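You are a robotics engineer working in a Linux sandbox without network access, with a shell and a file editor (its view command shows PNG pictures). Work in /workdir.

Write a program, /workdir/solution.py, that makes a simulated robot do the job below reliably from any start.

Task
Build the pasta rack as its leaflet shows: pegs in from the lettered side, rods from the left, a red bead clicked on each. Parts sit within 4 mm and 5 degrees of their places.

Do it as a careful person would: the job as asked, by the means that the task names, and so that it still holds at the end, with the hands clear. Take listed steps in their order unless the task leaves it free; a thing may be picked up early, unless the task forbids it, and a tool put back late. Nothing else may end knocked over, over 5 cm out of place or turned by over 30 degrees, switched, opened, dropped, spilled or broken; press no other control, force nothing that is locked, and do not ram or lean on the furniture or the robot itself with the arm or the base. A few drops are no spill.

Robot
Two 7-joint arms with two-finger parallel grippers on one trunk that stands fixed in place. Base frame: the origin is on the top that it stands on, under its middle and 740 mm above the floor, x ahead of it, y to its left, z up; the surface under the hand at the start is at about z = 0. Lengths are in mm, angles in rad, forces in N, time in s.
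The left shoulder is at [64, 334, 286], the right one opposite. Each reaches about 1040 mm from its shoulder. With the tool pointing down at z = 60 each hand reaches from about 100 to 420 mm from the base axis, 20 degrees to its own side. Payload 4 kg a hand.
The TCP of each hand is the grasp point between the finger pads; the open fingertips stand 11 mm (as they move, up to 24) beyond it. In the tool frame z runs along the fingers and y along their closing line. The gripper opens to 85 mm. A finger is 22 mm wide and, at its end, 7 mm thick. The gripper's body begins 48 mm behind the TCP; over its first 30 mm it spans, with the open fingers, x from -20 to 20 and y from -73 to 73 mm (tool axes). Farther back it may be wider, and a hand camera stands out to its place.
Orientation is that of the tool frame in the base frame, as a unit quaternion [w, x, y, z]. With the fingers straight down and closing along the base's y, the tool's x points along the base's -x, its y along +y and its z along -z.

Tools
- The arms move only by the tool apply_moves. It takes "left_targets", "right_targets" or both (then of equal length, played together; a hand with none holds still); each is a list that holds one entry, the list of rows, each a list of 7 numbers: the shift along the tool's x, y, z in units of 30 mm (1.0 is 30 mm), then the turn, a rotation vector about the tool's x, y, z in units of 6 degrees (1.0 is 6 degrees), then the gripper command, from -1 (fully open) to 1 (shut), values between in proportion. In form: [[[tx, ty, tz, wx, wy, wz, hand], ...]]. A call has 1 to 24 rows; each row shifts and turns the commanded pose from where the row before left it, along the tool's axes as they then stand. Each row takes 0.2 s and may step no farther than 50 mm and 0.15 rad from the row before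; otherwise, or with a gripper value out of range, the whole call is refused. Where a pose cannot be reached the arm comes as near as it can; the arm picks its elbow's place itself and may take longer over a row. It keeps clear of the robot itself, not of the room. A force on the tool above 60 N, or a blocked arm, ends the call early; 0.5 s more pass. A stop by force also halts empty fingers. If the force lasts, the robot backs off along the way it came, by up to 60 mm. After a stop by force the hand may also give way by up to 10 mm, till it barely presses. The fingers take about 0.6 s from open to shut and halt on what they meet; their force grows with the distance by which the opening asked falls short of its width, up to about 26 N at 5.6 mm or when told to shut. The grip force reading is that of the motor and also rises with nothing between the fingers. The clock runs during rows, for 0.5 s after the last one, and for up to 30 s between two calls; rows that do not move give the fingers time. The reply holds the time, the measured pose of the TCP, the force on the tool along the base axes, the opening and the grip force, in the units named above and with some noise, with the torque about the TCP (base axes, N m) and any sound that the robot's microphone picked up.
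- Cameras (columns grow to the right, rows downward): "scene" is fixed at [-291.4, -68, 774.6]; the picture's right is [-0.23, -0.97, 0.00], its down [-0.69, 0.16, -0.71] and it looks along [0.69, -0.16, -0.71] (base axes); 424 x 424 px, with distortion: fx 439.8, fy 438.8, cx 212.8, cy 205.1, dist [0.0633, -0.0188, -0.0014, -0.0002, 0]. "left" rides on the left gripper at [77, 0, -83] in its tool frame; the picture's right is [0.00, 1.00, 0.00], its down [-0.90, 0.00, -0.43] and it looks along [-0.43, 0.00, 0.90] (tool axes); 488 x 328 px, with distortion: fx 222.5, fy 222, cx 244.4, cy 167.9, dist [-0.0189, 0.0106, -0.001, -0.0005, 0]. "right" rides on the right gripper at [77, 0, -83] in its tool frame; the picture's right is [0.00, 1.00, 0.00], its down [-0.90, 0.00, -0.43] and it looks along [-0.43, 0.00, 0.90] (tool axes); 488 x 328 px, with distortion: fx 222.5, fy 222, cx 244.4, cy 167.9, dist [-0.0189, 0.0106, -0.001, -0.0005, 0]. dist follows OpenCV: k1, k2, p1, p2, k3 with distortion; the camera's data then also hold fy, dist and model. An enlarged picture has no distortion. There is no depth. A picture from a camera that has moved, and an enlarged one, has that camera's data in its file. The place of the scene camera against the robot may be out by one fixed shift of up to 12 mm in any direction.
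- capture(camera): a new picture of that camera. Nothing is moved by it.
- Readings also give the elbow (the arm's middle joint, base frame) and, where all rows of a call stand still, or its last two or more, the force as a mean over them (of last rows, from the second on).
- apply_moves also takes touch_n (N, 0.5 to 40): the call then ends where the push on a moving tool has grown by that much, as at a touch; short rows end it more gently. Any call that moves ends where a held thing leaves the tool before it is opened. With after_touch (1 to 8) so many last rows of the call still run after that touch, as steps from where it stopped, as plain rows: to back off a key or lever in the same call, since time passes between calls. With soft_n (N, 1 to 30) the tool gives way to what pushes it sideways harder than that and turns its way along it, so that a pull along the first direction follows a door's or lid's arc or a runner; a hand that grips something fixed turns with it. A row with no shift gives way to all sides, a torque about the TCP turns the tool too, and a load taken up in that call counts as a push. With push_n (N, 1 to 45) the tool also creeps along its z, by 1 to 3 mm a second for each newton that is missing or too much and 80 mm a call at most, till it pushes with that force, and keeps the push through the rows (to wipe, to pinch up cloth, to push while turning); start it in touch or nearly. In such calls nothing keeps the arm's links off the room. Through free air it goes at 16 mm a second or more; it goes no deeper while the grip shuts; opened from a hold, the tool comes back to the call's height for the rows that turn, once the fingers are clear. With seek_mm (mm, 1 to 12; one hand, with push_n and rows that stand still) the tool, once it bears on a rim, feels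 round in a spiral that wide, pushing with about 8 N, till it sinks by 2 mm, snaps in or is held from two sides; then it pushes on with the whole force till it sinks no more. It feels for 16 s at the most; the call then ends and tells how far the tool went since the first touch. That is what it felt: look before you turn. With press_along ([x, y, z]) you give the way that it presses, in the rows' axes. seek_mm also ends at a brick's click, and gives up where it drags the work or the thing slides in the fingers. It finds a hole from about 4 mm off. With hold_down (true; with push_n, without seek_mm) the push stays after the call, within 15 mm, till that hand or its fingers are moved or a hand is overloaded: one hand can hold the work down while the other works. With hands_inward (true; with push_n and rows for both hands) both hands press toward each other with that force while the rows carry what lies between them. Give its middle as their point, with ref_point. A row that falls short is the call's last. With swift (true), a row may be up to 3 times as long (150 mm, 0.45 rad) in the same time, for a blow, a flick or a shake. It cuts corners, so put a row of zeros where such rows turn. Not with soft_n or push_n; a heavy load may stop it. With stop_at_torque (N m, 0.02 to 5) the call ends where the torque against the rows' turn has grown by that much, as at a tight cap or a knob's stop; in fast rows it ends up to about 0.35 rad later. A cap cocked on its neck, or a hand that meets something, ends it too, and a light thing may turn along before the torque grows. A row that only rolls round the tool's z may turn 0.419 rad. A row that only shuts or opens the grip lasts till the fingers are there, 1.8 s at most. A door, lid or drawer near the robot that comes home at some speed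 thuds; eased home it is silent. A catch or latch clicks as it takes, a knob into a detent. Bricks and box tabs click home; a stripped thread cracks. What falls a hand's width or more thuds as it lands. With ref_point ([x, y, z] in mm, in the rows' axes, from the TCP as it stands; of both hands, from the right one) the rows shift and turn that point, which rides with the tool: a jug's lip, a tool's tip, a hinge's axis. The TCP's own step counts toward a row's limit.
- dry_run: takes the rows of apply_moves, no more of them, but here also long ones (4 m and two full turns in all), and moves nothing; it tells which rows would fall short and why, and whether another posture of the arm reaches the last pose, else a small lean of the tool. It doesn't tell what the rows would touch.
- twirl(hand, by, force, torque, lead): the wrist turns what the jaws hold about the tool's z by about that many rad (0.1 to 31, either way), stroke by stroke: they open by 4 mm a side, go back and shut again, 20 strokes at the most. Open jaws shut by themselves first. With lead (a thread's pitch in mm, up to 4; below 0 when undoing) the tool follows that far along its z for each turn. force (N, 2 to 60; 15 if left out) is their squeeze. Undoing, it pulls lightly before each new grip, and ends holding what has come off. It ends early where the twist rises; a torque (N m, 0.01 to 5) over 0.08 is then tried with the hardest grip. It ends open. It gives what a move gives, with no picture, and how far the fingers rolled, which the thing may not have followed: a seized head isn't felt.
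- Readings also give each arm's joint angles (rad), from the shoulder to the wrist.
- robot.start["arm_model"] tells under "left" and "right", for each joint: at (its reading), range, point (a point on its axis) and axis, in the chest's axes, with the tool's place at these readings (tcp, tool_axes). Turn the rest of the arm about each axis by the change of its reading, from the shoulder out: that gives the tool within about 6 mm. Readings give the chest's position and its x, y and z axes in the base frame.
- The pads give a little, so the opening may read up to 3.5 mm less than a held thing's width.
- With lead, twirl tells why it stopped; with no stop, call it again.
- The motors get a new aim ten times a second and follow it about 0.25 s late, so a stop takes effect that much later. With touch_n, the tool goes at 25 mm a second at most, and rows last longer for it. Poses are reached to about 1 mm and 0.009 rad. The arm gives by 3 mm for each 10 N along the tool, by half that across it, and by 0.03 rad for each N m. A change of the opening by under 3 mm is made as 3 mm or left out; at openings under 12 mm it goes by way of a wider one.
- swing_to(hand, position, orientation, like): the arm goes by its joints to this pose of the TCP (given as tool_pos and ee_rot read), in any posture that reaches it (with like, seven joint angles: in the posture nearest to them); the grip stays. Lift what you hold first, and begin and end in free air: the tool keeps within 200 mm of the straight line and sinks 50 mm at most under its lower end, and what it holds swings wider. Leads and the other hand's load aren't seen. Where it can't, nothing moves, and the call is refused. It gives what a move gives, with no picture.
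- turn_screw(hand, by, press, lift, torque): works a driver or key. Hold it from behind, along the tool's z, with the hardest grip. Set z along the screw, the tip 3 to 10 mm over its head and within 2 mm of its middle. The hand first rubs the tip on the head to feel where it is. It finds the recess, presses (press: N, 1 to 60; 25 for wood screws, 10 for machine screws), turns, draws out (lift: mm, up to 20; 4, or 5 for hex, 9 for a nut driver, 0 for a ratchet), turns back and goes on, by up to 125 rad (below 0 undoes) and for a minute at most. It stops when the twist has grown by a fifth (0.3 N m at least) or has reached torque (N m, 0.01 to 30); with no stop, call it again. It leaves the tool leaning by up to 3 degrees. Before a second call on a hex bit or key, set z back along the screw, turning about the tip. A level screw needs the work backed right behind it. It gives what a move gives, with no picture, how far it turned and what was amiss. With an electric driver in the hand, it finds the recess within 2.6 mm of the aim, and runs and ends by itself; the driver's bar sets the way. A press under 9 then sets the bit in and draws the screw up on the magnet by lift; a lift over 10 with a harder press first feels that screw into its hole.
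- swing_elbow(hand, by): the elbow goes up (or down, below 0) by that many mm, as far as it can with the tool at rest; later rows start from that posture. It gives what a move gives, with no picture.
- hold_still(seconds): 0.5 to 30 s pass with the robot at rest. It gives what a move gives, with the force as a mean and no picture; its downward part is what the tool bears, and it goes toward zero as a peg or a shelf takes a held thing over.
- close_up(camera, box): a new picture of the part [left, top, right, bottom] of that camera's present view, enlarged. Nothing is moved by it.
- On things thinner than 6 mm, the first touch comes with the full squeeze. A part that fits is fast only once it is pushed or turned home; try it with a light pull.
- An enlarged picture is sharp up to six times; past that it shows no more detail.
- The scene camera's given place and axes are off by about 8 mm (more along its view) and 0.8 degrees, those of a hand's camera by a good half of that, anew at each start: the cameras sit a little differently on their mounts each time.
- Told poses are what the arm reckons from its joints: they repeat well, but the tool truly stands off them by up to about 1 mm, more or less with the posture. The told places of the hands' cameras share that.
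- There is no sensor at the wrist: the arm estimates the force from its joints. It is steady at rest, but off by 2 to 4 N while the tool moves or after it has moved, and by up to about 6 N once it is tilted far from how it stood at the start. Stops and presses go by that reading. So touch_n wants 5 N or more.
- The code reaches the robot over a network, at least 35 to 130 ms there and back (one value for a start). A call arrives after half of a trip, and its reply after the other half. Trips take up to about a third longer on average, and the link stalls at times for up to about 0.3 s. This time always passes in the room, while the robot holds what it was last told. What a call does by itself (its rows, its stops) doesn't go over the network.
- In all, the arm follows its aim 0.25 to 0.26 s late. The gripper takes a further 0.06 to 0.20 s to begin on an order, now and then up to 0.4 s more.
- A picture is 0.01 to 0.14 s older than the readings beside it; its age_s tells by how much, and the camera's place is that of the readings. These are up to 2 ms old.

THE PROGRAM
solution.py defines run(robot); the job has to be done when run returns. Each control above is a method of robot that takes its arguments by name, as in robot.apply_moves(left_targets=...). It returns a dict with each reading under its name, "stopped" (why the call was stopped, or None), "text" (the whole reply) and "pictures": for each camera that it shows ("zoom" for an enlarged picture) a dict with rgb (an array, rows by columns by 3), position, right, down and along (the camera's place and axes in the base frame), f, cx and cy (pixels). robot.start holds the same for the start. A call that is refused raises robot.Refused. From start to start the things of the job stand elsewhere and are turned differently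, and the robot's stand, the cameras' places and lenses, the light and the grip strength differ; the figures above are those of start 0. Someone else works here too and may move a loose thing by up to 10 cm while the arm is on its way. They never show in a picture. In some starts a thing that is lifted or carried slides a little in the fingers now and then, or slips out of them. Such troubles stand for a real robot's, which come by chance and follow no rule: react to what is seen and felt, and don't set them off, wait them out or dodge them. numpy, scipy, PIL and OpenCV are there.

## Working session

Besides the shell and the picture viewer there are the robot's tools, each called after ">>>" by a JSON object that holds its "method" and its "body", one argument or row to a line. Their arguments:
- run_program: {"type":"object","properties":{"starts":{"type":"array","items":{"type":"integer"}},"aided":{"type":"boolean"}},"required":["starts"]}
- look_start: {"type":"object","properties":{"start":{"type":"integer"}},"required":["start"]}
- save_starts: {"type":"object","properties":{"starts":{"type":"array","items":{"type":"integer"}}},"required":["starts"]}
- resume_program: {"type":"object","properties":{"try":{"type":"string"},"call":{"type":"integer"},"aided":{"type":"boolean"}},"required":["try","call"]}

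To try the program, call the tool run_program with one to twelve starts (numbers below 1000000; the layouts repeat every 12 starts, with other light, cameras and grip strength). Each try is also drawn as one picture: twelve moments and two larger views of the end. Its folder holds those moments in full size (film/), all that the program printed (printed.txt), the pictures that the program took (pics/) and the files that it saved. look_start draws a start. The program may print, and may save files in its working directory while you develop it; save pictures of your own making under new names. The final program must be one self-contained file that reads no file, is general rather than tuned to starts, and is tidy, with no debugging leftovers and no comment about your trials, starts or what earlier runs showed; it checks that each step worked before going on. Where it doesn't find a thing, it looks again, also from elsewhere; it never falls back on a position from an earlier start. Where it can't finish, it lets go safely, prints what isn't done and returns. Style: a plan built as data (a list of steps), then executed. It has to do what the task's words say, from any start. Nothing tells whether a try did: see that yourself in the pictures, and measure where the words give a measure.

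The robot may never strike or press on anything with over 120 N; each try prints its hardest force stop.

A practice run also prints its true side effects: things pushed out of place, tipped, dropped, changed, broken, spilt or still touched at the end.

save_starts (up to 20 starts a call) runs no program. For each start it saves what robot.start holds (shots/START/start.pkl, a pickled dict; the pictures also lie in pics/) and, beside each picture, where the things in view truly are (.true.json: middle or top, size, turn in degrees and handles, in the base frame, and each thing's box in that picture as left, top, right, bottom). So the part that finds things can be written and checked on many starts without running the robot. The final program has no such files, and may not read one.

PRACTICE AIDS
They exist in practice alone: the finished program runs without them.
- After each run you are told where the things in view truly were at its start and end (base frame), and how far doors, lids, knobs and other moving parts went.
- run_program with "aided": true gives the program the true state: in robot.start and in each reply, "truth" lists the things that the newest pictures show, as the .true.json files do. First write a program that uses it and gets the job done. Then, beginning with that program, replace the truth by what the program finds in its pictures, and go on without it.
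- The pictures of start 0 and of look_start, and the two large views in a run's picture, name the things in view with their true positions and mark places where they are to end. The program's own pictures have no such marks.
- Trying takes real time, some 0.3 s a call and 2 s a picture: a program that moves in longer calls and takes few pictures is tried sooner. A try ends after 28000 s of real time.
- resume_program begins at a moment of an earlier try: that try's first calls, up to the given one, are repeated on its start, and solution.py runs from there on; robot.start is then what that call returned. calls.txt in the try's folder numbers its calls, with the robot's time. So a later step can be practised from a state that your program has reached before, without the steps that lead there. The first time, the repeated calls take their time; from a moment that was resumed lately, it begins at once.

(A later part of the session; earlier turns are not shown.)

```bash
cd /workdir && cat src/c_fit.py src/d_arms.py
```

```text
# ------------------------------------------------------------------ pictures and edge fitting

class Loose:
    """A pose that a fit may adjust, each of its six freedoms by about its leeway.

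    The freedoms are along and about the axes of the pivot, a pose given like T itself.
    """

    def __init__(self, T, leeway, pivot=None, start=(0, 0, 0, 0, 0, 0)):
        self.pivot = T if pivot is None else pivot
        self.rest, self.leeway, self.d = inv(self.pivot) @ T, np.array(leeway, float), np.array(start, float)
        self.doubt = self.leeway.copy()

    @property
    def T(self):
        return self.pivot @ twist(self.d) @ self.rest

    @property
    def strain(self):
        return ((self.d / np.maximum(self.leeway, 1e-6)) ** 2).sum()


class View:
    """One picture, with where its camera stood and what the robot hid in it."""

    def __init__(self, picture, mount, hand=None, lens=None, opening=0.0, balls=NO_BALLS):
        self.rgb = np.asarray(picture["rgb"])
        self.height, self.width = self.rgb.shape[:2]
        axes = np.column_stack([picture["right"], picture["down"], picture["along"]])
        self.told = pose(picture["position"], Rotation.from_matrix(axes).as_matrix())
        self.f = np.array([picture["f"], picture.get("fy", picture["f"])], float)
        self.centre = np.array([picture["cx"], picture["cy"]], float) - 0.5
        self.dist = picture.get("dist")
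        self.mount, self.hand, self.lens, self.opening, self.balls = mount, hand, lens, opening, balls
        self.slack = Loose(np.eye(4), (0.3, 0.3, 0.3, 0.06, 0.06, 0.06))
        self.blurred = {}

    @property
    def camera(self):
        return self.told @ self.mount.T @ self.slack.T

    @property
    def tool(self):
        """The pose of the tool that bears this camera."""
        return self.told @ inv(self.lens)

    def of(self, T):
        return inv(self.camera) @ T

    def of_held(self, T):
        return inv(self.lens @ self.mount.T) @ T

    def hides(self, seen, margin=1.5):
        """Which points, given in the camera's frame, lie behind a part of the robot."""
        hidden = behind_balls(self.camera[:3, 3], carry(self.camera, seen), self.balls)
        if self.hand:
            camera = self.lens @ self.mount.T
            for centre, half in finger_shape(self.opening).boxes:
                hidden |= behind_box(camera[:3, 3], carry(camera, seen), centre, half + margin)
        return hidden

    def pixels(self, q):
        """Pixels of points given in the camera's frame; far outside for what is out of sight."""
        depth = np.maximum(q[..., 2:], 1e-3)
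        xy = q[..., :2] / depth
        r2 = (xy ** 2).sum(-1, keepdims=True)
        if self.dist is not None:
            k1, k2, p1, p2 = self.dist[:4]
            x, y = xy[..., :1], xy[..., 1:]
            xy = xy * (1 + k1 * r2 + k2 * r2 ** 2) + np.concatenate(
                [2 * p1 * x * y + p2 * (r2 + 2 * x * x), 2 * p2 * x * y + p1 * (r2 + 2 * y * y)], -1)
        return np.where(r2 < 2.5, xy * self.f + self.centre, -1e4)

    def project(self, points):
        return self.pixels(carry(inv(self.camera), points))

    def inside(self, uv, border=2):
        return ((uv >= border) & (uv <= np.array([self.width, self.height]) - 1 - border)).all(-1)


def sample(image, uv):
    uv = np.asarray(uv, np.float32)
    flat = uv.reshape(-1, 2)
    rows = -(-len(flat) // 1000)
    padded = np.zeros((max(rows, 1) * 1000, 2), np.float32)
    padded[:len(flat)] = flat
    out = cv2.remap(image, padded.reshape(-1, 1000, 2), None, cv2.INTER_LINEAR, borderMode=cv2.BORDER_REPLICATE)
    return out.reshape((-1,) + image.shape[2:])[:len(flat)].reshape(uv.shape[:-1] + image.shape[2:])


def behind_box(eye, points, centre, half):
    """Whether the sight line from the eye to each point passes through an upright box."""
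    ray = points - eye
    ray = np.where(np.abs(ray) < 1e-9, 1e-9, ray)
    a, b = (centre - half - eye) / ray, (centre + half - eye) / ray
    enter, leave = np.minimum(a, b).max(-1), np.maximum(a, b).min(-1)
    return (enter < leave) & (enter < 1) & (leave > 0)


def behind_balls(eye, points, balls):
    """Whether the sight line from the eye to each point passes through one of the balls."""
    centres, length = balls[:, :3] - eye, np.linalg.norm(points - eye, axis=1, keepdims=True)
    along = (points - eye) / length @ centres.T
    return (((centres ** 2).sum(1) - along ** 2 < balls[:, 3] ** 2) & (along > 0) & (along < length)).any(1)


class Sight:
    """A shape in a view; place() gives its pose in that camera's frame."""

    def __init__(self, view, shape, place, screens=()):
        self.view, self.shape, self.place, self.screens = view, shape, place, screens

    def outline(self):
        """The points of the shape's edges that should show, with their tangents and edge numbers."""
        T = self.place()
        points, tangents, edge = self.shape.outline(inv(T)[:3, 3])
        seen = carry(T, points)
        keep = self.view.inside(self.view.pixels(seen), 4) & ~self.view.hides(seen)
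        for shape, place, margin in self.screens:
            back = inv(place())
            for centre, half in shape.boxes:
                keep &= ~behind_box(back[:3, 3], carry(back, seen), centre, half + margin)
        return points[keep], tangents[keep], edge[keep]

    def profiles(self, reach):
        """Edge strength across each outline point, out to reach mm on both sides.

        A cylinder's sides are referred to its axis, as its apparent width says little about its distance.
        """
        rim, tangents, edge = self.outline()
        points = np.where(((edge < 0) & (tangents[:, 2] > 0.999))[:, None], rim * Z, rim)
        T, view = self.place(), self.view
        uv, anchor = view.pixels(carry(T, rim)), view.pixels(carry(T, points))
        along = view.pixels(carry(T, points + tangents * 0.1)) - anchor
        along /= np.linalg.norm(along, axis=1, keepdims=True) + 1e-9
        normal = along[:, ::-1] * (1, -1)
        scale = view.f[0] / np.median(carry(T, points)[:, 2]) if len(points) else 1.0
        span = max(reach * scale, 2.5)
        step = max(0.5, round(span / 7.5) / 4)
        offsets = np.arange(-np.ceil(span / step), np.ceil(span / step) + 1) * step
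        if step not in view.blurred:
            view.blurred[step] = cv2.GaussianBlur(view.rgb.astype(np.float32), (0, 0), max(0.8, step))
        image = view.blurred[step]
        line = uv[:, None] + offsets[:, None] * normal[:, None]
        gap = max(0.75, step) * normal[:, None]
        sides = [sum(sample(image, line + side * gap + k * along[:, None]) for k in (-2, 0, 2)) / 3
                 for side in (-1, 1)]
        change = (sides[1] - sides[0]) / (np.maximum(sides[0], sides[1]).mean(-1, keepdims=True) + 25)
        grey = change.mean(-1)
        strength = np.sqrt(grey ** 2 + 4 * ((change - grey[..., None]) ** 2).mean(-1))
        steep = np.linalg.norm(sides[1] - sides[0], axis=-1)
        strength[~view.inside(line)] = 0
        return points, edge, anchor, normal, offsets, strength, steep, scale

    def match(self, reach):
        """Pairs each outline point with the likeliest edge in the picture."""
        points, edge, uv, normal, offsets, strength, steep, self.scale = self.profiles(reach)
        peak = np.zeros_like(strength)
        peak[:, 1:-1] = (steep[:, 1:-1] >= steep[:, :-2]) & (steep[:, 1:-1] > steep[:, 2:])
        worth = np.sqrt(np.minimum(strength, 0.25))
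        shared = np.zeros_like(worth)
        for number in np.unique(edge):
            rows = edge == number
            shared[rows] = cv2.blur(worth[rows], (3, 9))
        score = peak * (strength > 0.02) * worth * shared * np.exp(-0.8 * (offsets / offsets[-1]) ** 2)
        best = np.clip(score.argmax(1), 1, len(offsets) - 2)
        rows = np.arange(len(points))
        found = score[rows, best] > 0
        a, b, c = (steep[rows, best + k] for k in (-1, 0, 1))
        fine = np.clip(0.5 * (a - c) / np.minimum(a - 2 * b + c, -1e-6), -0.5, 0.5)
        offset = offsets[best] + fine * (offsets[1] - offsets[0])
        self.points, self.normal, self.target = points, normal, uv + offset[:, None] * normal
        self.trust = np.minimum(strength[rows, best] / 0.1, 1.0) * found

    def errors(self):
        return ((self.view.pixels(carry(self.place(), self.points)) - self.target) * self.normal).sum(1)


class Fit(namedtuple("Fit", "support weakest count")):
    @property
    def good(self):
        return self.support > 0.55 and self.weakest > 0.17 and self.count >= 20


def fit(sights, looses, reaches=(6, 4, 2.5, 1.5, 1, 0.7)):
    """Adjusts the loose poses till the shapes' edges lie on the pictures' edges.

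    Tells what share of the edges was met: in all, and among those that bear on the worst freedom.
    """
    free = [(loose, k) for loose in looses for k in range(6) if loose.leeway[k] > 0]
    leeway = np.array([loose.leeway[k] for loose, k in free])
    for reach in reaches:
        for sight in sights:
            sight.match(reach)
        scale = np.concatenate([np.full(len(s.points), s.scale) for s in sights])
        trust = np.concatenate([s.trust for s in sights])
        noise = 1.5 + 0.6 * scale
        errors = np.concatenate([s.errors() for s in sights])
        slopes = np.zeros((len(errors), len(free)))
        for column, (loose, k) in enumerate(free):
            loose.d[k] += 0.01
            slopes[:, column] = (np.concatenate([s.errors() for s in sights]) - errors) / 0.01
            loose.d[k] -= 0.01
        slopes[np.abs(slopes) > 1e3] = 0
        now = np.array([loose.d[k] for loose, k in free])
        step = np.zeros(len(free))
        for share, pull in ((1.0, 0.1), (0.6, 0.1), (0.4, 0.1), (0.3, 0.1), (0.25, 0.1), (0.25, 1.0)):
            width = np.maximum(share * reach * scale, 0.6 + 0.1 * scale)
            weight = trust / noise ** 2 / (1 + ((errors + slopes @ step) / width) ** 2) ** 2
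            hessian = slopes.T @ (slopes * weight[:, None]) + np.diag(pull / leeway ** 2)
            step = -np.linalg.solve(hessian, slopes.T @ (weight * errors) + pull * now / leeway ** 2)
        for (loose, k), change, doubt in zip(free, step, np.sqrt(np.diag(np.linalg.inv(hessian)))):
            loose.d[k] += change
            loose.doubt[k] = doubt
    met = np.minimum(2 * trust, 1) / (1 + ((errors + slopes @ step) / (0.8 + 0.6 * scale)) ** 4)
    slopes, blind = slopes / noise[:, None], np.eye(len(free)) / 1.5 ** 2
    shares = np.linalg.eigvals(np.linalg.solve(slopes.T @ slopes + blind, slopes.T @ (slopes * met[:, None]) + blind))
    return Fit(met.sum() / max(len(met), 1), shares.real.min(), len(met))


def best_fit(sights, guesses, enough=0.9):
    """Fits from one guess after another, till one is good enough, and gives the best.

    A guess is a handicap and a loose pose; sights(loose) gives the sights that depend on it.
    """
    best = -np.inf, None, None
    for handicap, loose in guesses:
        result = fit(sights(loose), [loose])
        score = (result.support + result.weakest) / 2 - handicap - 0.01 * loose.strain
        if score > best[0]:
            best = score, loose, result
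        if score > enough:
            break
    return best[1:]


# ------------------------------------------------------------------ the arms' kinematics and bulk

WRIST = 309.5
LIMIT_MARGIN = 0.12
TRUNK = np.array([[0, 0, 25, 55], [0, 0, 65, 50], [-50, 0, 80, 50]] + [[-45, 0, z, 34] for z in range(120, 1150, 40)], float)


def hand_balls(opening):
    """Balls (x, y, z, radius) in the tool's frame that fill the hand."""
    tip, pad = tip_reach(opening), opening / 2
    outer = np.array([0, 53.5 + 0.11 * opening, -64 - 0.22 * opening])
    knuckle, root = np.array([0, pad + 26, tip - 53]), np.array([0, 13, -78])
    finger = [(x, pad + 3.5, tip - 3.5, 3.8) for x in (-7.5, 0, 7.5)]
    finger += [(x, pad + 6.5, tip - z, 7.2) for x in (-4.5, 4.5) for z in (12, 22, 32)]
    finger += [(*(knuckle + (outer - knuckle) * s), 10.5) for s in (0, 0.25, 0.5, 0.75, 1)]
    finger += [(*(np.array([x, pad + 7.5, tip - 43]) * (1 - s) + s * (root + x * X)), 8)
               for x in (-9, 9) for s in (0, 0.25, 0.5)]
    finger += [(0, pad + 16, tip - 49, 10), (0, 22, -72, 23), (64, 33, -151, 24), (-40, 12, -100, 23)]
    finger = np.array(finger, float)
    body = [(0, 0, -68, 23), (0, 0, -122, 48), (83, 0, -96, 25), (55, 0, -112, 15), (64, 0, -151, 22)]
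    body += [(0, 0, z, 48) for z in (-165, -200, -235, -270)]
    return np.vstack([finger, finger * (1, -1, 1, 1), body])


def spin(axis, angles):
    K = np.cross(np.eye(3), axis)
    return np.eye(3) + np.sin(angles)[:, None, None] * K + (1 - np.cos(angles))[:, None, None] * (K @ K)


class Arm:
    """One arm's kinematics, for many postures at once."""

    def __init__(self, model, chest):
        self.at = np.array(model["at"])
        self.low, self.high = np.array(model["range"]).T
        self.axis = unit(np.array(model["axis"]) @ chest[:3, :3].T)
        self.point = carry(chest, model["point"])
        axes = Rotation.from_matrix(np.array(model["tool_axes"]).T).as_matrix()
        self.home = chest @ pose(model["tcp"], axes)
        self.shoulder = np.r_[self.point[0, :2], self.point[1, 2]]
        self.upper, self.fore = (np.linalg.norm(self.point[k + 2] - self.point[k]) for k in (1, 3))
        turns, _ = self.links(np.zeros((1, 7)))
        upright = np.array([turns[k][0] @ self.axis[k] for k in range(7)])
        self.sense = np.sign([upright[k, 1 if k % 2 else 2] for k in range(7)])
        self.upright = self.tool(np.zeros((1, 7)))[0, :3, :3]
        self.column = np.array([(*self.shoulder[:2], z, 52) for z in range(20, 240, 35)] + [(*self.shoulder, 70)])

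    def links(self, q):
        R, t, turns, shifts = np.eye(3)[None], np.zeros((1, 3)), [], []
        for k in range(7):
            step = spin(self.axis[k], q[:, k] - self.at[k])
            t = t + (R @ (self.point[k] - step @ self.point[k])[..., None])[..., 0]
            R = R @ step
            turns.append(R)
            shifts.append(t)
        return turns, shifts

    def tool(self, q, links=None):
        turns, shifts = links or self.links(q)
        T = np.tile(np.eye(4), (len(q), 1, 1))
        T[:, :3, :3], T[:, :3, 3] = turns[6], shifts[6]
        return T @ self.home

    def solve(self, T, q, rounds=6):
        """The postures nearest to q that put the tool at T, and which of them truly do."""
        for k in range(rounds + 1):
            turns, shifts = links = self.links(q)
            now = self.tool(q, links)
            error = np.hstack([(T[:3, 3] - now[:, :3, 3]) / 300,
                               0.5 * np.cross(now[:, :3, :3], T[:3, :3], axis=-2).sum(-1)])
            if k == rounds or np.abs(error).max() < 3e-4:
                break
            axes = np.stack([R @ a for R, a in zip(turns, self.axis)], 1)
            points = np.stack([R @ p + t for R, t, p in zip(turns, shifts, self.point)], 1)
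            J = np.concatenate([np.cross(axes, now[:, None, :3, 3] - points) / 300, axes], 2)
            pull = np.linalg.solve(J.transpose(0, 2, 1) @ J + 1e-3 * np.eye(6), error[..., None])
            q = q + np.clip((J @ pull)[..., 0], -0.3, 0.3)
        return q, (np.abs(error).max(1) < 3e-3) & (self.room(q) > 0)

    def room(self, q):
        """How far the postures stay from the joints' limits, beyond a margin."""
        return np.minimum(q - self.low, self.high - q).min(-1) - LIMIT_MARGIN

    def stretch(self, T):
        """How awkward the wrist's distance from the shoulder is: 0 at best, 1 at the limits."""
        span = np.linalg.norm(T[..., :3, 3] - WRIST * T[..., :3, 2] - self.shoulder, axis=-1)
        least = np.sqrt(self.upper ** 2 + self.fore ** 2 + 2 * self.upper * self.fore * np.cos(self.high[3] - LIMIT_MARGIN))
        most = self.upper + self.fore - 12
        return ((2 * span - least - most) / (most - least)) ** 4

    def postures(self, T, swivels=(0, -20, 20, -40, 40, -65, 65)):
        """Postures for a tool pose, with the elbow swung by these angles from its highest place."""
        reach = T[:3, 3] - WRIST * T[:3, 2] - self.shoulder
        span = np.linalg.norm(reach)
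        if not abs(self.upper - self.fore) + 20 < span < self.upper + self.fore - 12:
            return np.zeros((0, 7))
        axes = facing(X, reach, Z + 1e-3 * X)[:3, :3]
        ahead = (self.upper ** 2 - self.fore ** 2 + span ** 2) / (2 * span)
        swivel, shoulder, wrist = np.array(list(itertools.product(np.radians(swivels), (1, -1), (1, -1)))).T
        elbow = ahead * axes[:, 2] + np.sqrt(self.upper ** 2 - ahead ** 2) * (
            np.cos(swivel)[:, None] * axes[:, 0] + np.sin(swivel)[:, None] * axes[:, 1])
        R, angles = np.eye(3)[None], []
        for way, sign in ((elbow, shoulder), (reach - elbow, 1), (T[:3, :3] @ self.upright.T[:, 2], wrist)):
            local = (R.transpose(0, 2, 1) @ unit(way)[..., None])[..., 0]
            angles += [np.arctan2(sign * local[:, 1], sign * local[:, 0]), sign * np.arccos(np.clip(local[:, 2], -1, 1))]
            R = R @ spin(Z, angles[-2]) @ spin(Y, angles[-1])
        rest = R.transpose(0, 2, 1) @ T[:3, :3] @ self.upright.T
        q = np.column_stack(angles + [np.arctan2(rest[:, 1, 0], rest[:, 0, 0])]) * self.sense
        q, good = self.solve(T, q[self.room(q) > -0.1]) if (self.room(q) > -0.1).any() else (q, np.zeros(len(q), bool))
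        return q[good]

    def hop(self, start, goal, longest):
        """The next posture on the way to goal such that no part of the arm dips lower than a swing allows."""
        for count in range(int(np.abs(goal - start).max() / longest) + 1, 30):
            q = np.linspace(start, start + (goal - start) / count, 9)
            tool, limbs = self.tool(q)[:, 2, 3], self.balls(q, np.zeros((0, 4)))[0][:, 6:, 2].min(1)
            ends = min(tool[0], tool[-1])
            if tool.min() > ends - 25 and limbs.min() > min(ends + 5, limbs[0] - 30):
                break
        return goal if count == 1 else q[-1]

    def balls(self, q, tool_balls):
        """Centres and radii of the balls that fill the arm's links and what its tool bears."""
        turns, shifts = links = self.links(q)
        shoulder, elbow, wrist = (turns[k] @ self.point[k] + shifts[k] for k in (1, 3, 5))
        limbs = [shoulder + (elbow - shoulder) * s for s in np.linspace(0.15, 1, 7)]
        limbs += [elbow + (wrist - elbow) * s for s in np.linspace(0.2, 1, 6)]
        T = self.tool(q, links)
        borne = tool_balls[:, :3] @ T[:, :3, :3].transpose(0, 2, 1) + T[:, None, :3, 3]
        radii = np.r_[62, 56, 54, 54, 56, 62, 72, 60, 52, 48, 48, 50, 58, tool_balls[:, 3]]
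        return np.concatenate([np.stack(limbs, 1), borne], 1), radii


LIMB_BALLS = 13


def box_gaps(box, centres, radii):
    """How far each ball stays from a placed box."""
    beyond = np.abs(carry(box[0], centres)) - box[1]
    return np.linalg.norm(np.maximum(beyond, 0), axis=-1) + np.minimum(beyond.max(-1), 0) - radii


class Space:
    """The room that one arm has among boxes, walls and other balls.

    Its tool bears the hand's balls and the load's; the load may touch the boxes called mates.
    """

    def __init__(self, arm, hand, load, boxes, mates, walls, others):
        self.arm, self.tool_balls, self.walls, self.others = arm, np.vstack([hand, load]), walls, others
        self.bare = LIMB_BALLS + len(hand)
        self.boxes = [(box, np.inf) for box in boxes] + [(box, self.bare) for box in mates]
        self.top = max((box[2][1][2] for box, _ in self.boxes), default=0)

    def surroundings(self, centres, radii, first=0):
        """For each set of balls, its least distance from the table, the walls and the boxes."""
        padded = radii + np.where(radii > 40, 10, 0)
        gaps = centres[..., 2] - radii + np.where(np.arange(len(radii)) + first < self.bare, 0.5, 6)
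        for normal, offset in self.walls:
            gaps = np.minimum(gaps, offset - centres @ normal - padded)
        rows, columns = np.nonzero(centres[..., 2] - padded < self.top + 30)
        near, size, least = centres[rows, columns], padded[columns], gaps[rows, columns]
        if len(near):
            reach = size[:, None] + 30
            lowest, highest = near - reach, near + reach
            bottom, top = lowest.min(0), highest.max(0)
            for box, limit in self.boxes:
                low, high = box[2]
                if (top > low).all() and (bottom < high).all():
                    close = np.nonzero(((highest > low) & (lowest < high)).all(1) & (columns + first < limit))[0]
                    least[close] = np.minimum(least[close], box_gaps(box, near[close], size[close]))
            gaps[rows, columns] = least
        return gaps.min(1)

    def tool_clearance(self, poses):
        """The clearance of the hand and its load alone, at each of the tool's poses."""
        poses = np.array(poses)
        centres = self.tool_balls[:, :3] @ poses[:, :3, :3].transpose(0, 2, 1) + poses[:, None, :3, 3]
        return self.surroundings(centres, self.tool_balls[:, 3], LIMB_BALLS)

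    def clearance(self, q):
        centres, radii = self.arm.balls(q, self.tool_balls)
        least = self.surroundings(centres, radii)
        for balls, first, margin in ((self.others, 0, 14), (self.arm.column, 8, 8)):
            part = centres[:, first:]
            square = (part ** 2).sum(-1)[..., None] - 2 * part @ balls[:, :3].T + (balls[:, :3] ** 2).sum(-1)
            distance = np.sqrt(np.maximum(square, 0)) - balls[:, 3]
            least = np.minimum(least, (distance.min(2) - radii[first:]).min(1) - margin)
        own = np.linalg.norm(centres[:, LIMB_BALLS:, None] - centres[:, None, :8], axis=-1) - radii[:8]
        return np.minimum(np.minimum(least, (own.min(2) - radii[LIMB_BALLS:]).min(1)), 30)

    def follow(self, poses, starts=None):
        """Postures along straight moves through the poses: (postures, step, joint), and a cost for each."""
        path = [poses[0]]
        for a, b in zip(poses, poses[1:]):
            far, angle = apart(a, b)
            count = int(max(far / 25, angle / 8)) + 1
            path += [glide(a, b, (k + 1) / count) for k in range(count)]
        q = self.arm.postures(poses[0]) if starts is None else starts
        trail, least = q[:, None][:, :0], np.full(len(q), np.inf)
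        for T in path:
            if not len(q):
                break
            new, good = self.arm.solve(T, q)
            least = np.minimum(least, self.clearance(new))
            good &= (least > 0) & (np.abs(new - q).max(1) < 0.5)
            trail, q, least = np.concatenate([trail, new[:, None]], 1)[good], new[good], least[good]
        if not len(q):
            return trail, least
        strain = np.maximum(0.35 - self.arm.room(trail).min(1), 0) * 4
        strain += np.maximum(0.3 - np.abs(trail[..., 5]).min(1), 0) * 4 + np.maximum(0.6 - trail[..., 3].min(1), 0) * 4
        return trail, strain + np.maximum(12 - least, 0) * 0.15 + np.abs(trail[:, -1] - trail[:, 0]).max(1) * 0.5

    def route(self, start, goal, random):
        """Postures from start to goal with clear straight swings between them, or None."""
        ends = np.array([start, goal])
        spare = np.minimum(self.clearance(ends) - 1.5, 22)

        def clear(a, b):
            q = np.linspace(a, b, int(np.abs(b - a).max() / 0.035) + 2)
            away = np.abs(q[:, None] - ends).max(2)
            needed = np.minimum((spare + 60 * np.maximum(away - 0.05, 0)).min(1), 22)
            return all((self.clearance(q[k::4]) >= needed[k::4]).all() for k in (2, 0, 1, 3) if len(q) > k)

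        if clear(start, goal):
            return [start, goal]
        trees = [[[start]], [[goal]]]
        low, high = self.arm.low + LIMIT_MARGIN, self.arm.high - LIMIT_MARGIN
        for attempt in range(900):
            mine, theirs = trees[attempt % 2], trees[1 - attempt % 2]
            aim = np.clip(start + (goal - start) * random.random() + random.normal(0, 0.25 + attempt / 400, 7), low, high)
            trail = min(mine, key=lambda t: np.linalg.norm(t[-1] - aim))
            new = trail[-1] + (aim - trail[-1]) * min(1, 0.6 / np.linalg.norm(aim - trail[-1]))
            if clear(trail[-1], new):
                mine.append(trail + [new])
                link = min(theirs, key=lambda t: np.linalg.norm(t[-1] - new))
                if clear(new, link[-1]):
                    way = (trail + [new] + link[::-1])[::1 if attempt % 2 == 0 else -1]
                    return shorten(way, clear, random)
        return None


def glide(A, B, share):
    """The pose part of the way along a straight, evenly turning move."""
    return pose(A[:3, 3] + (B[:3, 3] - A[:3, 3]) * share, between(A, B, share)[:3, :3])


def shorten(way, clear, random):
    for _ in range(12):
        k = 0
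        while k < len(way) - 2:
            if clear(way[k], way[k + 2]):
                del way[k + 1]
            else:
                k += 1
        if len(way) > 2:
            k = random.integers(1, len(way) - 1)
            new = way[k] + (way[k - 1] + way[k + 1] - 2 * way[k]) * 0.2
            if clear(way[k - 1], new) and clear(new, way[k + 1]):
                way[k] = new
    return way


def placed_boxes(shape, T, margin=0.0):
    """A shape's boxes as the clearance test wants them."""
    boxes = []
    for centre, half in shape.boxes:
        frame, extent = T @ pose(centre), np.abs(T[:3, :3]) @ (half + margin)
        boxes.append((inv(frame), half + margin, (frame[:3, 3] - extent, frame[:3, 3] + extent)))
    return boxes


def filling_balls(load):
    """Balls that fill a load: a thing and its pose in the tool's frame."""
    balls = [np.zeros((0, 4))]
    for centre, half in load[0].shape.boxes if load else ():
        radius = min(half.min(), 15)
        spacing = max(radius, 8) * (1 if np.median(half) < 40 else 2.5)
        axes = [np.linspace(radius - h, h - radius, int(np.ceil((h - radius) / spacing)) + 1) for h in half]
        points = carry(load[1], centre + np.array(list(itertools.product(*axes))))
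        balls.append(np.column_stack([points, np.full(len(points), radius)]))
    return np.vstack(balls)
```

```bash
cd /workdir && cat src/e_rig.py src/g_chart.py
```

```text
# ------------------------------------------------------------------ driving the robot

OPEN = 85.0
Way = namedtuple("Way", "hand poses trail cost")


class Rig:
    """The robot's arms and cameras, and what is known of the things round them."""

    def __init__(self, robot):
        self.robot, self.reading = robot, robot.start
        chest = pose(robot.start["chest position"], Rotation.from_matrix(np.array(robot.start["chest axes"]).T).as_matrix())
        self.arms = {hand: Arm(robot.start["arm_model"][hand], chest) for hand in HANDS}
        self.mounts = {hand: Loose(np.eye(4), (5, 5, 12, 0.6, 0.6, 0.6)) for hand in HANDS}
        self.lens = {hand: inv(self.tool(hand)) @ View(robot.start["pictures"][hand], None).told for hand in HANDS}
        for lens in self.lens.values():
            lens[1, 3] = 0.0
        self.aim = {hand: self.tool(hand) for hand in HANDS}
        self.bias = {hand: np.eye(4) for hand in HANDS}
        self.asked = {hand: OPEN for hand in HANDS}
        self.load = {hand: None for hand in HANDS}
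        self.things, self.walls, self.edges, self.busy = [], [], [], set()
        self.random = np.random.default_rng(0)

    # readings

    def tool(self, hand):
        w, x, y, z = self.reading[hand + "_ee_rot"]
        return pose(self.reading[hand + "_tool_pos"], Rotation.from_quat([x, y, z, w]).as_matrix())

    def sighted(self, hand):
        """The tool's pose as its camera reckons it."""
        return self.tool(hand) @ self.bias[hand]

    def joints(self, hand):
        return np.array(self.reading[hand + "_joint angles"])

    def opening(self, hand):
        return self.reading[hand + "_grip_width"]

    def force(self, hand):
        return np.array(self.reading[hand + "_wrist_force"])

    def call(self, name, **arguments):
        self.reading = getattr(self.robot, name)(**arguments)
        return self.reading["stopped"]

    # room

    def body(self, hand, q=None):
        """The balls that fill an arm with its load, as it stands or in the given postures."""
        q = self.joints(hand)[None] if q is None else q
        borne = np.vstack([hand_balls(self.opening(hand)), filling_balls(self.load[hand])])
        centres, radii = self.arms[hand].balls(q, borne)
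        return np.column_stack([centres.reshape(-1, 3), np.tile(radii, len(q))])

    def fixed(self, hand):
        """The other arm's balls, if it is busy and can't make room."""
        return self.body(other(hand)) if other(hand) in self.busy else NO_BALLS

    def space(self, hand, opening=None, load=None, things=None, mates=(), partner=NO_BALLS):
        """The room for one arm among things; partner holds the other arm's balls, if it is to count."""
        held = [entry[0] for entry in (load, *self.load.values()) if entry]
        things = [thing for thing in (self.things if things is None else things) if thing not in held]
        boxes, touched = ([box for thing in things if (thing in mates) == wanted for box in placed_boxes(thing.shape, thing.T)]
                          for wanted in (False, True))
        others = [TRUNK, self.arms[other(hand)].column, partner]
        opening = self.opening(hand) if opening is None else opening
        return Space(self.arms[hand], hand_balls(opening), filling_balls(load), boxes, touched, self.walls, np.vstack(others))

    def way(self, hand, poses, space, starts=None):
        """The best posture for straight moves through the poses, or None."""
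        trail, cost = space.follow(poses, starts)
        if not len(trail):
            return None
        arm = self.arms[hand]
        elbow = arm.balls(trail[:, 0], np.zeros((0, 4)))[0][:, 6]
        cost = cost + (arm.shoulder[2] + arm.upper - elbow[:, 2]) / 300
        cost = cost + 0.3 * np.abs(trail[:, 0] - self.joints(hand)).max(1) + 0.1 * np.abs(trail[:, 0, [0, 2, 4]]).sum(1)
        return Way(hand, poses, trail[cost.argmin()], cost.min())

    # moves

    def rows(self, hand, poses, step, count=None):
        rows, now = [], self.aim[hand]
        for target in poses:
            far, angle = apart(now, target)
            steps, start = count or int(max(far / step, angle / min(6, step / 4))) + 1, now
            for k in range(steps):
                new = glide(start, target, (k + 1) / steps)
                d = untwist(inv(now) @ new)
                rows.append(([float(v) for v in np.r_[d[:3] / 30, d[3:] / 6, 1 - 2 * self.asked[hand] / OPEN]], new))
                now = new
        return rows

    def play(self, rows, **options):
        """Plays each hand's rows together, and tells why they were stopped, if they were."""
        for k in range(0, len(next(iter(rows.values()))), 24):
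            targets = {hand + "_targets": [[row for row, _ in part[k:k + 24]]] for hand, part in rows.items()}
            stopped = self.call("apply_moves", **targets, **options)
            for hand, part in rows.items():
                aim = part[k:k + 24][-1][1]
                astray = stopped or "push_n" in options or apart(aim, self.tool(hand))[0] > 15
                self.aim[hand] = self.tool(hand) if astray else aim
            if stopped and "left the tool" in stopped:
                raise Trouble("a part slipped out of the fingers")
            if stopped:
                return stopped
        return None

    def slide(self, hand, *poses, step=30, **options):
        """Moves the tool straight through the poses."""
        return self.play({hand: self.rows(hand, poses, step)}, **options)

    def trimmed(self, hand, T):
        """The aim that brings the tool, as its camera reckons it, to T."""
        return T @ inv(self.bias[hand])

    def settle(self, hand, T, point):
        """Moves the tool to T, and shifts it till a point that rides on it is where T puts it."""
        aim = self.trimmed(hand, T)
        for _ in range(4):
            self.slide(hand, aim, step=6)
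            error = carry(T, point) - carry(self.sighted(hand), point)
            if np.linalg.norm(error) < 0.55:
                break
            aim = moved(aim, np.clip(error, -3, 3) * 0.8)
        return self.aim[hand]

    def grip(self, hand, opening):
        self.asked[hand] = opening
        self.play({hand: self.rows(hand, [self.aim[hand]], 30)})
        return self.opening(hand)

    def swing(self, hand, T, q):
        x, y, z, w = Rotation.from_matrix(T[:3, :3]).as_quat()
        stopped = self.call("swing_to", hand=hand, position=[float(v) for v in T[:3, 3]],
                            orientation=[float(v) for v in (w, x, y, z)], like=[float(v) for v in q])
        self.aim[hand] = self.tool(hand) if stopped else T
        return stopped

    def travel(self, way, clear=NO_BALLS):
        """Takes an arm through free air to a way's first pose; the other arm makes room for it and for the balls given."""
        hand, partner = way.hand, other(way.hand)
        alone = self.space(hand, load=self.load[hand])
        needed = np.vstack([self.body(hand, way.trail[::2]), clear])
        for attempt in range(3):
            if partner in self.busy or self.space(partner, load=self.load[partner], things=[], partner=needed).clearance(
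                    self.joints(partner)[None])[0] > 10:
                space = self.space(hand, load=self.load[hand], partner=self.body(partner))
                route = space.route(self.joints(hand), way.trail[0], self.random)
                if route:
                    return self.follow(hand, route, way.poses[0])
                route = alone.route(self.joints(hand), way.trail[0], self.random)
                if not route or partner in self.busy:
                    break
                needed = np.vstack([needed] + [self.body(hand, np.linspace(a, b, 8)) for a, b in zip(route, route[1:])])
            self.park(partner, needed)
        raise Trouble("no clear route for the %s arm" % hand)

    def park(self, hand, avoid=NO_BALLS):
        """Puts an arm up where it is clear of the other arm and of the given balls."""
        arm, now, partner = self.arms[hand], self.joints(hand), self.body(other(hand))
        choices = np.array([(a, b * sign, 0 if sign > 0 else np.sign(now[2]) * 2.8, c, now[4] / 2, d, now[6])
                            for a in np.linspace(-2.8, 2.8, 15) for b in (-0.3, 0, 0.3, 0.6) for sign in (1, -1)
                            for c in (0.9, 1.5) for d in (1.2, -1.2)])
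        space = self.space(hand, load=self.load[hand], partner=partner)
        choices = choices[(space.clearance(choices) > 29) & (arm.tool(choices)[:, 2, 3] > 400)]
        wide = self.space(hand, load=self.load[hand], things=[], partner=np.vstack([partner, avoid + (0, 0, 0, 30)]))
        for q in sorted(choices, key=lambda q: np.abs(q - now).max() + 0.3 * np.abs(q - now).sum()):
            route = wide.clearance(q[None])[0] > 20 and space.route(now, q, self.random)
            if route:
                return self.follow(hand, route, arm.tool(q[None])[0])
        raise Trouble("no place to rest the %s arm" % hand)

    def follow(self, hand, route, end):
        """Swings along a route in hops that the arm will make as asked, and in shorter ones where those are refused."""
        arm, now, longest = self.arms[hand], route[0], 1.1
        for corner in route[1:]:
            while now is not corner:
                q = arm.hop(now, corner, longest)
                try:
                    stopped = self.swing(hand, end if q is route[-1] else arm.tool(q[None])[0], q)
                except self.robot.Refused as refusal:
                    note("refused", self, hand, q)
                    longest = np.abs(q - now).max() / 1.9
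                    if longest < 0.06:
                        raise Trouble("the %s arm refused a swing: %s" % (hand, refusal))
                    continue
                if stopped:
                    raise Trouble("the %s arm was stopped on its way: %s" % (hand, stopped))
                if np.abs(self.joints(hand) - q).max() > 0.25: note("astray", self, hand, q)
                if np.abs(self.joints(hand) - q).max() > 0.5:
                    raise Trouble("the %s arm took a way of its own" % hand)
                now, longest = q, 1.1

    # pictures

    def view(self, picture, hand):
        """The view for a picture just taken, by a hand's camera or else by the fixed one."""
        balls = [self.body(h)[:LIMB_BALLS if h == hand else None] for h in HANDS] + [TRUNK] + [arm.column for arm in self.arms.values()]
        if hand not in HANDS:
            return View(picture, Loose(pose(), np.zeros(6)), balls=np.vstack(balls))
        view = View(picture, self.mounts[hand], hand, self.lens[hand], self.opening(hand), np.vstack(balls))
        self.bias[hand] = shift(*(inv(self.tool(hand)) @ view.tool)[:3, 3])
        return view

    def would_see(self, hand, points, opening, load=None):
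        """Which points, given in the tool's frame, the hand's camera sees past its fingers and its load."""
        lens, whole = self.lens[hand] @ self.mounts[hand].T, View(self.robot.start["pictures"][hand], None)
        shows = whole.inside(whole.pixels(carry(inv(lens), points)), 15)
        for shape, T in [(finger_shape(opening), pose())] + ([(load[0].shape, load[1])] if load else []):
            for centre, half in shape.boxes:
                shows &= ~behind_box(carry(inv(T), lens[:3, 3]), carry(inv(T), points), centre, half + 1)
        return shows

    def look(self, hand, points=None, border=15):
        """A picture from a hand's camera, enlarged to the given points with a border in mm."""
        if points is not None:
            whole = View(self.robot.start["pictures"][hand], None)
            seen = carry(inv(self.tool(hand) @ self.lens[hand] @ self.mounts[hand].T), points)
            uv = whole.pixels(seen)
            uv, pad = uv[uv[:, 0] > -1e3], border * whole.f[0] / max(np.median(seen[:, 2]), 50)
            if len(uv):
                size = np.array([whole.width, whole.height])
                low, high = np.clip(uv.min(0) - pad, 0, size), np.clip(uv.max(0) + pad, 0, size)
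                span = size * np.clip(((high - low) / size).max(), 0.2, 1)
                low = np.clip((low + high - span) / 2, 0, size - span)
                if span[0] < 0.9 * size[0]:
                    box = [int(v) for v in np.r_[low, low + span]]
                    return self.view(self.robot.close_up(camera=hand, box=box)["pictures"]["zoom"], hand)
        return self.view(self.robot.capture(camera=hand)["pictures"][hand], hand)

    def eye(self, hand):
        return carry(self.tool(hand), self.lens[hand][:3, 3])

    def in_view(self, hand, T, q, points, balls):
        """Whether the hand's camera would see all the points from the tool pose T, past the robot and the leaflet."""
        eye = carry(T, self.lens[hand][:3, 3])
        balls = [balls, TRUNK] + [arm.column for arm in self.arms.values()] + ([] if q is None else [self.body(hand, q[None])[:LIMB_BALLS]])
        hidden = behind_balls(eye, points, np.vstack(balls))
        for thing in self.things:
            for frame, half, _ in placed_boxes(thing.shape, thing.T) if thing.kind == "leaflet" else ():
                hidden |= behind_box(carry(frame, eye), carry(frame, points), 0, half)
        return not hidden.any() and self.would_see(hand, carry(inv(T), points), self.opening(hand), self.load[hand]).all()

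    def vantage(self, hand, points, distances, slopes=(45, 60, 75, 89), avoid=NO_BALLS, dislike=lambda axes, along: 0):
        """The way to a pose from which the hand's camera sees the points, or None.

        dislike rates the camera's axes and its lines of sight, many at once; the arm keeps clear of the balls to avoid.
        """
        fixed, now, middle = self.fixed(hand), self.tool(hand), (points.min(0) + points.max(0)) / 2
        space = self.space(hand, load=self.load[hand], partner=np.vstack([fixed, avoid + (0, 0, 0, 10)]))
        eyes = [(turn(Z, bearing) @ turn(Y, 90 + slope), distance) for slope in slopes for distance in distances
                for bearing in range(0, 360, 30 if slope < 80 else 360)]
        aims = [(turn(Z, roll) @ turn(X, -14) @ turn(Y, aside) @ inv(self.lens[hand] @ self.mounts[hand].T), abs(aside) / 100)
                for roll in range(0, 360, 45) for aside in (0, -24, 24)]
        poses = np.array([pose(middle) @ T @ shift(z=-distance) for T, distance in eyes])[:, None] @ np.array([T for T, _ in aims])
        costs = np.add.outer([distance / min(distances) for _, distance in eyes], [cost for _, cost in aims])
        poses, stretch, ways = poses.reshape(-1, 4, 4), self.arms[hand].stretch(poses).ravel(), []
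        costs = costs.ravel() + stretch + np.linalg.norm(poses[:, :3, 3] - now[:3, 3], axis=1) / 600
        costs += (3 - (poses[:, :3, :3] * now[:3, :3]).sum((1, 2))) / 5 + dislike((poses @ self.lens[hand])[:, :3, :3], unit(
            middle - (poses @ self.lens[hand])[:, :3, 3]))
        usable = np.nonzero((stretch < 1) & (costs < 50))[0]
        usable = usable[space.tool_clearance(poses[usable]) > 20] if len(usable) else usable
        for k in usable[np.argsort(costs[usable])]:
            way = self.in_view(hand, poses[k], None, points, fixed) and self.way(hand, [poses[k]], space)
            if way and self.in_view(hand, poses[k], way.trail[0], points, fixed):
                ways.append(way._replace(cost=way.cost + 2 * costs[k]))
            if len(ways) == 6:
                break
        return min(ways, key=lambda way: way.cost, default=None)

    def watch(self, hand, points, distances, **options):
        """Brings the hand's camera to where it sees the points, and tells whether there is such a place."""
        way = self.vantage(hand, points, distances, **options)
        if not way:
            return False
        lines = np.linspace(points, carry(way.poses[0], self.lens[hand][:3, 3]), 8).reshape(-1, 3)
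        self.travel(way, np.column_stack([lines, np.full(len(lines), 10)]))
        self.call("hold_still", seconds=0.5)
        return True


# ------------------------------------------------------------------ charting the table

CELL, CORNER, CHART = 3.0, np.array([-420.0, -1080.0]), (528, 720)
PLOTS = CORNER + CELL * (4 * np.stack(np.indices(np.array(CHART) // 4), -1) + 1.5)


def off_colour(rgb):
    """For each pixel, how surely it shows wood or red, and how surely anything but the blue table."""
    red, green, blue = np.log(cv2.GaussianBlur(rgb.astype(np.float32), (0, 0), 0.7) + 8).transpose(2, 0, 1)
    table = blue - red > min(0.15, np.percentile(blue - red, 90))
    warm = np.clip((np.median((blue - red)[table]) - 0.25 - (blue - red)) / 0.5, 0, 1)
    pale = np.clip((np.median((green - red)[table]) - 0.08 - (green - red)) / 0.15, 0, 1)
    return np.dstack([warm, np.maximum(warm, pale)])


def regard(view, z, screens):
    """Where each plot, at height z, lies in a view, and how well it shows there past the robot and the screens."""
    points = np.dstack([PLOTS, np.full(PLOTS.shape[:2], z)])
    seen, eye = carry(inv(view.camera), points), view.camera[:3, 3]
    uv = view.pixels(seen)
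    shows = view.inside(uv)
    hidden = view.hides(seen[shows], 3)
    for thing in screens:
        for frame, half, _ in placed_boxes(thing.shape, thing.T, 3):
            hidden |= behind_box(carry(frame, eye), carry(frame, points[shows]), 0, half)
    shows[shows] = ~hidden
    distance = np.linalg.norm(seen, axis=-1)
    return uv, cv2.erode(shows.astype(np.uint8), np.ones((3, 3))) * ((eye[2] - z) / distance) ** 2 * (500 / distance) ** 2


def layer(views, z, screens=()):
    """Maps of the plane at height z: the two shares of off colour, and how well each cell was seen."""
    total, weight = np.zeros((*CHART, 2), np.float32), np.zeros(CHART, np.float32)
    for view in views:
        uv, worth = (cv2.resize(a.astype(np.float32), CHART[::-1], interpolation=how)
                     for a, how in zip(regard(view, z, screens), (cv2.INTER_LINEAR, cv2.INTER_NEAREST)))
        total += cv2.remap(off_colour(view.rgb), uv, None, cv2.INTER_LINEAR) * worth[..., None]
        weight += worth
    return total / (weight[..., None] + 1e-6), weight


def table_sides(views):
    """The four sides of as much of the table as was seen, as (outward normal, offset); the robot's side comes first."""
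    shares, weight = layer(views, 0)
    table = cv2.morphologyEx(((shares[..., 1] < 0.4) & (weight > 0)).astype(np.uint8), cv2.MORPH_OPEN, np.ones((9, 9)))
    _, labels, stats, _ = cv2.connectedComponentsWithStats(table)
    table = (table > 0) & (stats[:, cv2.CC_STAT_AREA] > 2000)[labels]
    beyond = cv2.dilate(((shares[..., 1] > 0.6) & (weight > 0)).astype(np.uint8), np.ones((7, 7))) > 0
    cells, rim = (CORNER + CELL * np.argwhere(mask) for mask in (table, table & beyond))

    def sides(angle):
        normals = turn(Z, angle)[:2, :2].T
        normals = np.vstack([normals, -normals])
        return normals, np.percentile(cells[::17] @ normals.T, 99.8, axis=0)

    def agreement(angle):
        normals, offsets = sides(angle)
        return np.exp(-((rim @ normals.T - offsets) / 15) ** 2).sum()

    normals, offsets = sides(max(np.arange(0, 90, 0.5), key=agreement))
    across = np.argmin(offsets[:2] + offsets[2:])
    near = across if normals[across, 0] < 0 else across + 2
    return [(np.r_[normals[k % 4], 0], offsets[k % 4] + 3) for k in range(near, near + 4)]


# ------------------------------------------------------------------ finding things in the charts

Lie = namedtuple("Lie", "T z period handicap")
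LYING = facing((0, 0, 0), X, Z)
LIES = {"leaflet": [Lie(pose(), 10, 180, -0.4)], "foot": [Lie(pose(), 16, 180, 0)], "rest": [Lie(pose(), 7, 180, -0.1)],
        "rod": [Lie(shift(z=18.5) @ LYING, 18.5, 360, 0), Lie(shift(z=10) @ turn(Y, 1.06) @ LYING, 8, 360, 0.04)],
        "bar": [Lie(pose(), 40, 180, 0), Lie(shift(z=BAR_SIDE) @ LYING, 26, 180, 0.1)],
        "post": [Lie(shift(z=9) @ LYING, 16, 180, 0), Lie(shift(z=15) @ turn(X, 90) @ LYING, 28, 180, 0.1)],
        "bead": [Lie(pose(), 16, 1, 0), Lie(shift(z=11) @ LYING, 11, 360, 0.08)],
        "peg": [Lie(shift(z=8) @ LYING, 8, 360, -0.1)]}


def section(thing, z, points):
    """Which of the points on the table lie under the thing's section at height z."""
    points = carry(inv(thing.T), np.concatenate([points, np.full((*points.shape[:-1], 1), z)], -1))
    if thing.shape.rounds:
        return np.any([(np.linalg.norm(points[..., :2], axis=-1) < radius) & (points[..., 2] > low) & (points[..., 2] < high)
                       for radius, low, high in thing.shape.rounds], 0)
    return np.any([(np.abs(points - centre) < half).all(-1) for centre, half in thing.shape.boxes], 0)


def blot(chart, thing, margin, value):
    """Fills a chart's cells that lie under a thing's lower parts."""
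    signs = np.array(list(itertools.product((-1, 1), repeat=3)))
    for centre, half in thing.shape.boxes:
        points = carry(thing.T, centre + (half + margin) * signs)
        if points[:, 2].min() < 60:
            cv2.fillConvexPoly(chart, cv2.convexHull(np.round((points[:, :2] - CORNER) / CELL).astype(np.int32)[:, ::-1].copy()), value)


def hints(kind, lie, shares, count):
    """The likeliest poses of a thing that lies like that, where its section is filled and has bare table round it."""
    rest = moved(lie.T, -Thing(kind, lie.T).middle * (1, 1, 0))
    radius = np.linalg.norm(carry(rest, corners(SHAPES[kind]))[:, :2], axis=1).max()
    reach = int(radius / CELL) + 6
    inside = section(Thing(kind, rest), lie.z, CELL / 3 * (np.stack(np.indices((6 * reach + 3,) * 2), -1) - 3 * reach - 1))
    away = cv2.distanceTransform((~inside).astype(np.uint8), cv2.DIST_L2, 3) * CELL / 3
    ring = (away > 3) & (away < 12)
    pattern = cv2.blur((2 * inside / inside.sum() - ring / ring.sum()).astype(np.float32), (3, 3)) * 9
    best, yaws = np.full(CHART, -9, np.float32), np.zeros(CHART)
    for yaw in np.arange(0, lie.period, min(300 / radius, 15)):
        turned = cv2.warpAffine(pattern, cv2.getRotationMatrix2D((3 * reach + 1,) * 2, yaw, 1), pattern.shape)
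        score = cv2.filter2D(shares, -1, turned[1::3, 1::3].copy()) - 1
        yaws[score > best], best = yaw, np.maximum(score, best)
    found = []
    while len(found) < count and best.max() > 0.2 + lie.handicap:
        cell = np.unravel_index(best.argmax(), CHART)
        found.append((best[cell], on_table(*(CORNER + CELL * np.array(cell)), yaws[cell]) @ rest))
        best[cell] = -9
        blot(best, Thing(kind, found[-1][1]), 10, -9)
    return found


def best_views(views, thing, count):
    """The views that show most of a thing's outline, and show it largest."""
    def worth(view):
        seen = carry(view.of(thing.T), thing.shape.outline(inv(view.of(thing.T))[:3, 3])[0][::4])
        shows = view.inside(view.pixels(seen), 4) & ~view.hides(seen)
        return shows.mean() ** 2 * view.f[0] / np.linalg.norm(view.camera[:3, 3] - thing.middle)
    return sorted(views, key=worth)[::-1][:count]


def sights_of(thing, loose, views, things):
    """The sights of a thing at a loose pose, with the other things in the way."""
    return [Sight(view, thing.shape, lambda view=view: view.of(loose.T),
                  [(t.shape, lambda T=view.of(t.T): T, -0.3) for t in things if t is not thing]) for view in views]


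def overlap(a, b):
    """How deep two things reach into each other."""
    balls = filling_balls((a, a.T))
    return -min(box_gaps(box, balls[:, :3], balls[:, 3]).min() for box in placed_boxes(b.shape, b.T))


def candidates(kind, count, views, known, sides):
    """Things of a kind that the views may show beside the known ones, each with a mark for how well it fits them."""
    found, cells = [], CORNER + CELL * np.stack(np.indices(CHART), -1)
    table = np.all([cells @ normal[:2] < offset - 12 for normal, offset in sides], 0)
    for lie in LIES[kind]:
        shares, weight = layer(views, lie.z, [t for t in known if t.kind == "leaflet"])
        shares = np.where((weight > 0) & table, shares[..., int(kind == "leaflet")], 0.35).astype(np.float32)
        for thing in known:
            if {kind, thing.kind} != {"rod", "rest"}:
                blot(shares, thing, 3, 0.1)
        for score, T in hints(kind, lie, shares, count + 3):
            thing = Thing(kind, T)
            chosen, pivot = best_views(views, thing, 4), pose(thing.middle)
            for yaw in (0, 180)[:1 + (lie.period == 360)]:
                loose = Loose(pivot @ turn(Z, yaw) @ inv(pivot) @ T, (8, 8, 0, 0, 0, 20 if kind == "bead" else 4), pivot)
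                result = fit(sights_of(thing, loose, chosen, known), [loose], (9, 6, 4, 2.5, 1.5))
                found.append((score + (result.support + result.weakest) / 2 - lie.handicap, Thing(kind, loose.T), score, result))
    return found


Tell = namedtuple("Tell", "flip grain patches")
TELLS = {"foot": Tell(turn(Z, 180), 4, [((0, -40, PLATE), 55 * X, 16 * Y)]),
         "post": Tell(shift(z=POST_LENGTH) @ turn(X, 180), 7, [((0, side * 15, POST_HOLE), side * 9 * Z, 6.5 * X) for side in (-1, 1)]),
         "bar": Tell(shift(z=BAR_HEIGHT) @ turn(X, 180), 11, [((side * BAR_SIDE, 0, BAR_HOLE_Z), side * 98 * Y, 5 * Z) for side in (-1, 1)]),
         "bead": Tell(shift(z=BEAD_LENGTH) @ turn(X, 180), 9, [((0, 0, 0), 6 * Y, 6 * X)])}


def darkness(view, thing, T, things):
    """How dark a thing's holes or letters are in a view, for each patch that would show them if it lay at T."""
    found, tell = [], TELLS[thing.kind]
    for centre, a, b in tell.patches:
        shares = np.stack(np.meshgrid(*(np.linspace(-1, 1, 2 * int(np.linalg.norm(v)) + 1) for v in (a, b))), -1).reshape(-1, 2)
        points, eye = carry(T, centre + shares @ (a, b)), view.camera[:3, 3]
        seen, slant = carry(inv(view.camera), points), unit(eye - points.mean(0)) @ T[:3, :3] @ unit(np.cross(a, b))
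        if slant > 0.35 and slant * tell.grain * view.f[0] > 3 * abs(seen[:, 2].mean()):
            shows = view.inside(view.pixels(seen)) & ~view.hides(seen)
            for frame, half, _ in (box for t in things if t is not thing for box in placed_boxes(t.shape, t.T, 1)):
                shows &= ~behind_box(carry(frame, eye), carry(frame, points), 0, half)
            if shows.mean() > 0.85:
                low, high = np.percentile(sample(view.rgb, view.pixels(seen[shows])).sum(-1), (5, 75))
                found.append(1 - low / (high + 1))
    return found
```

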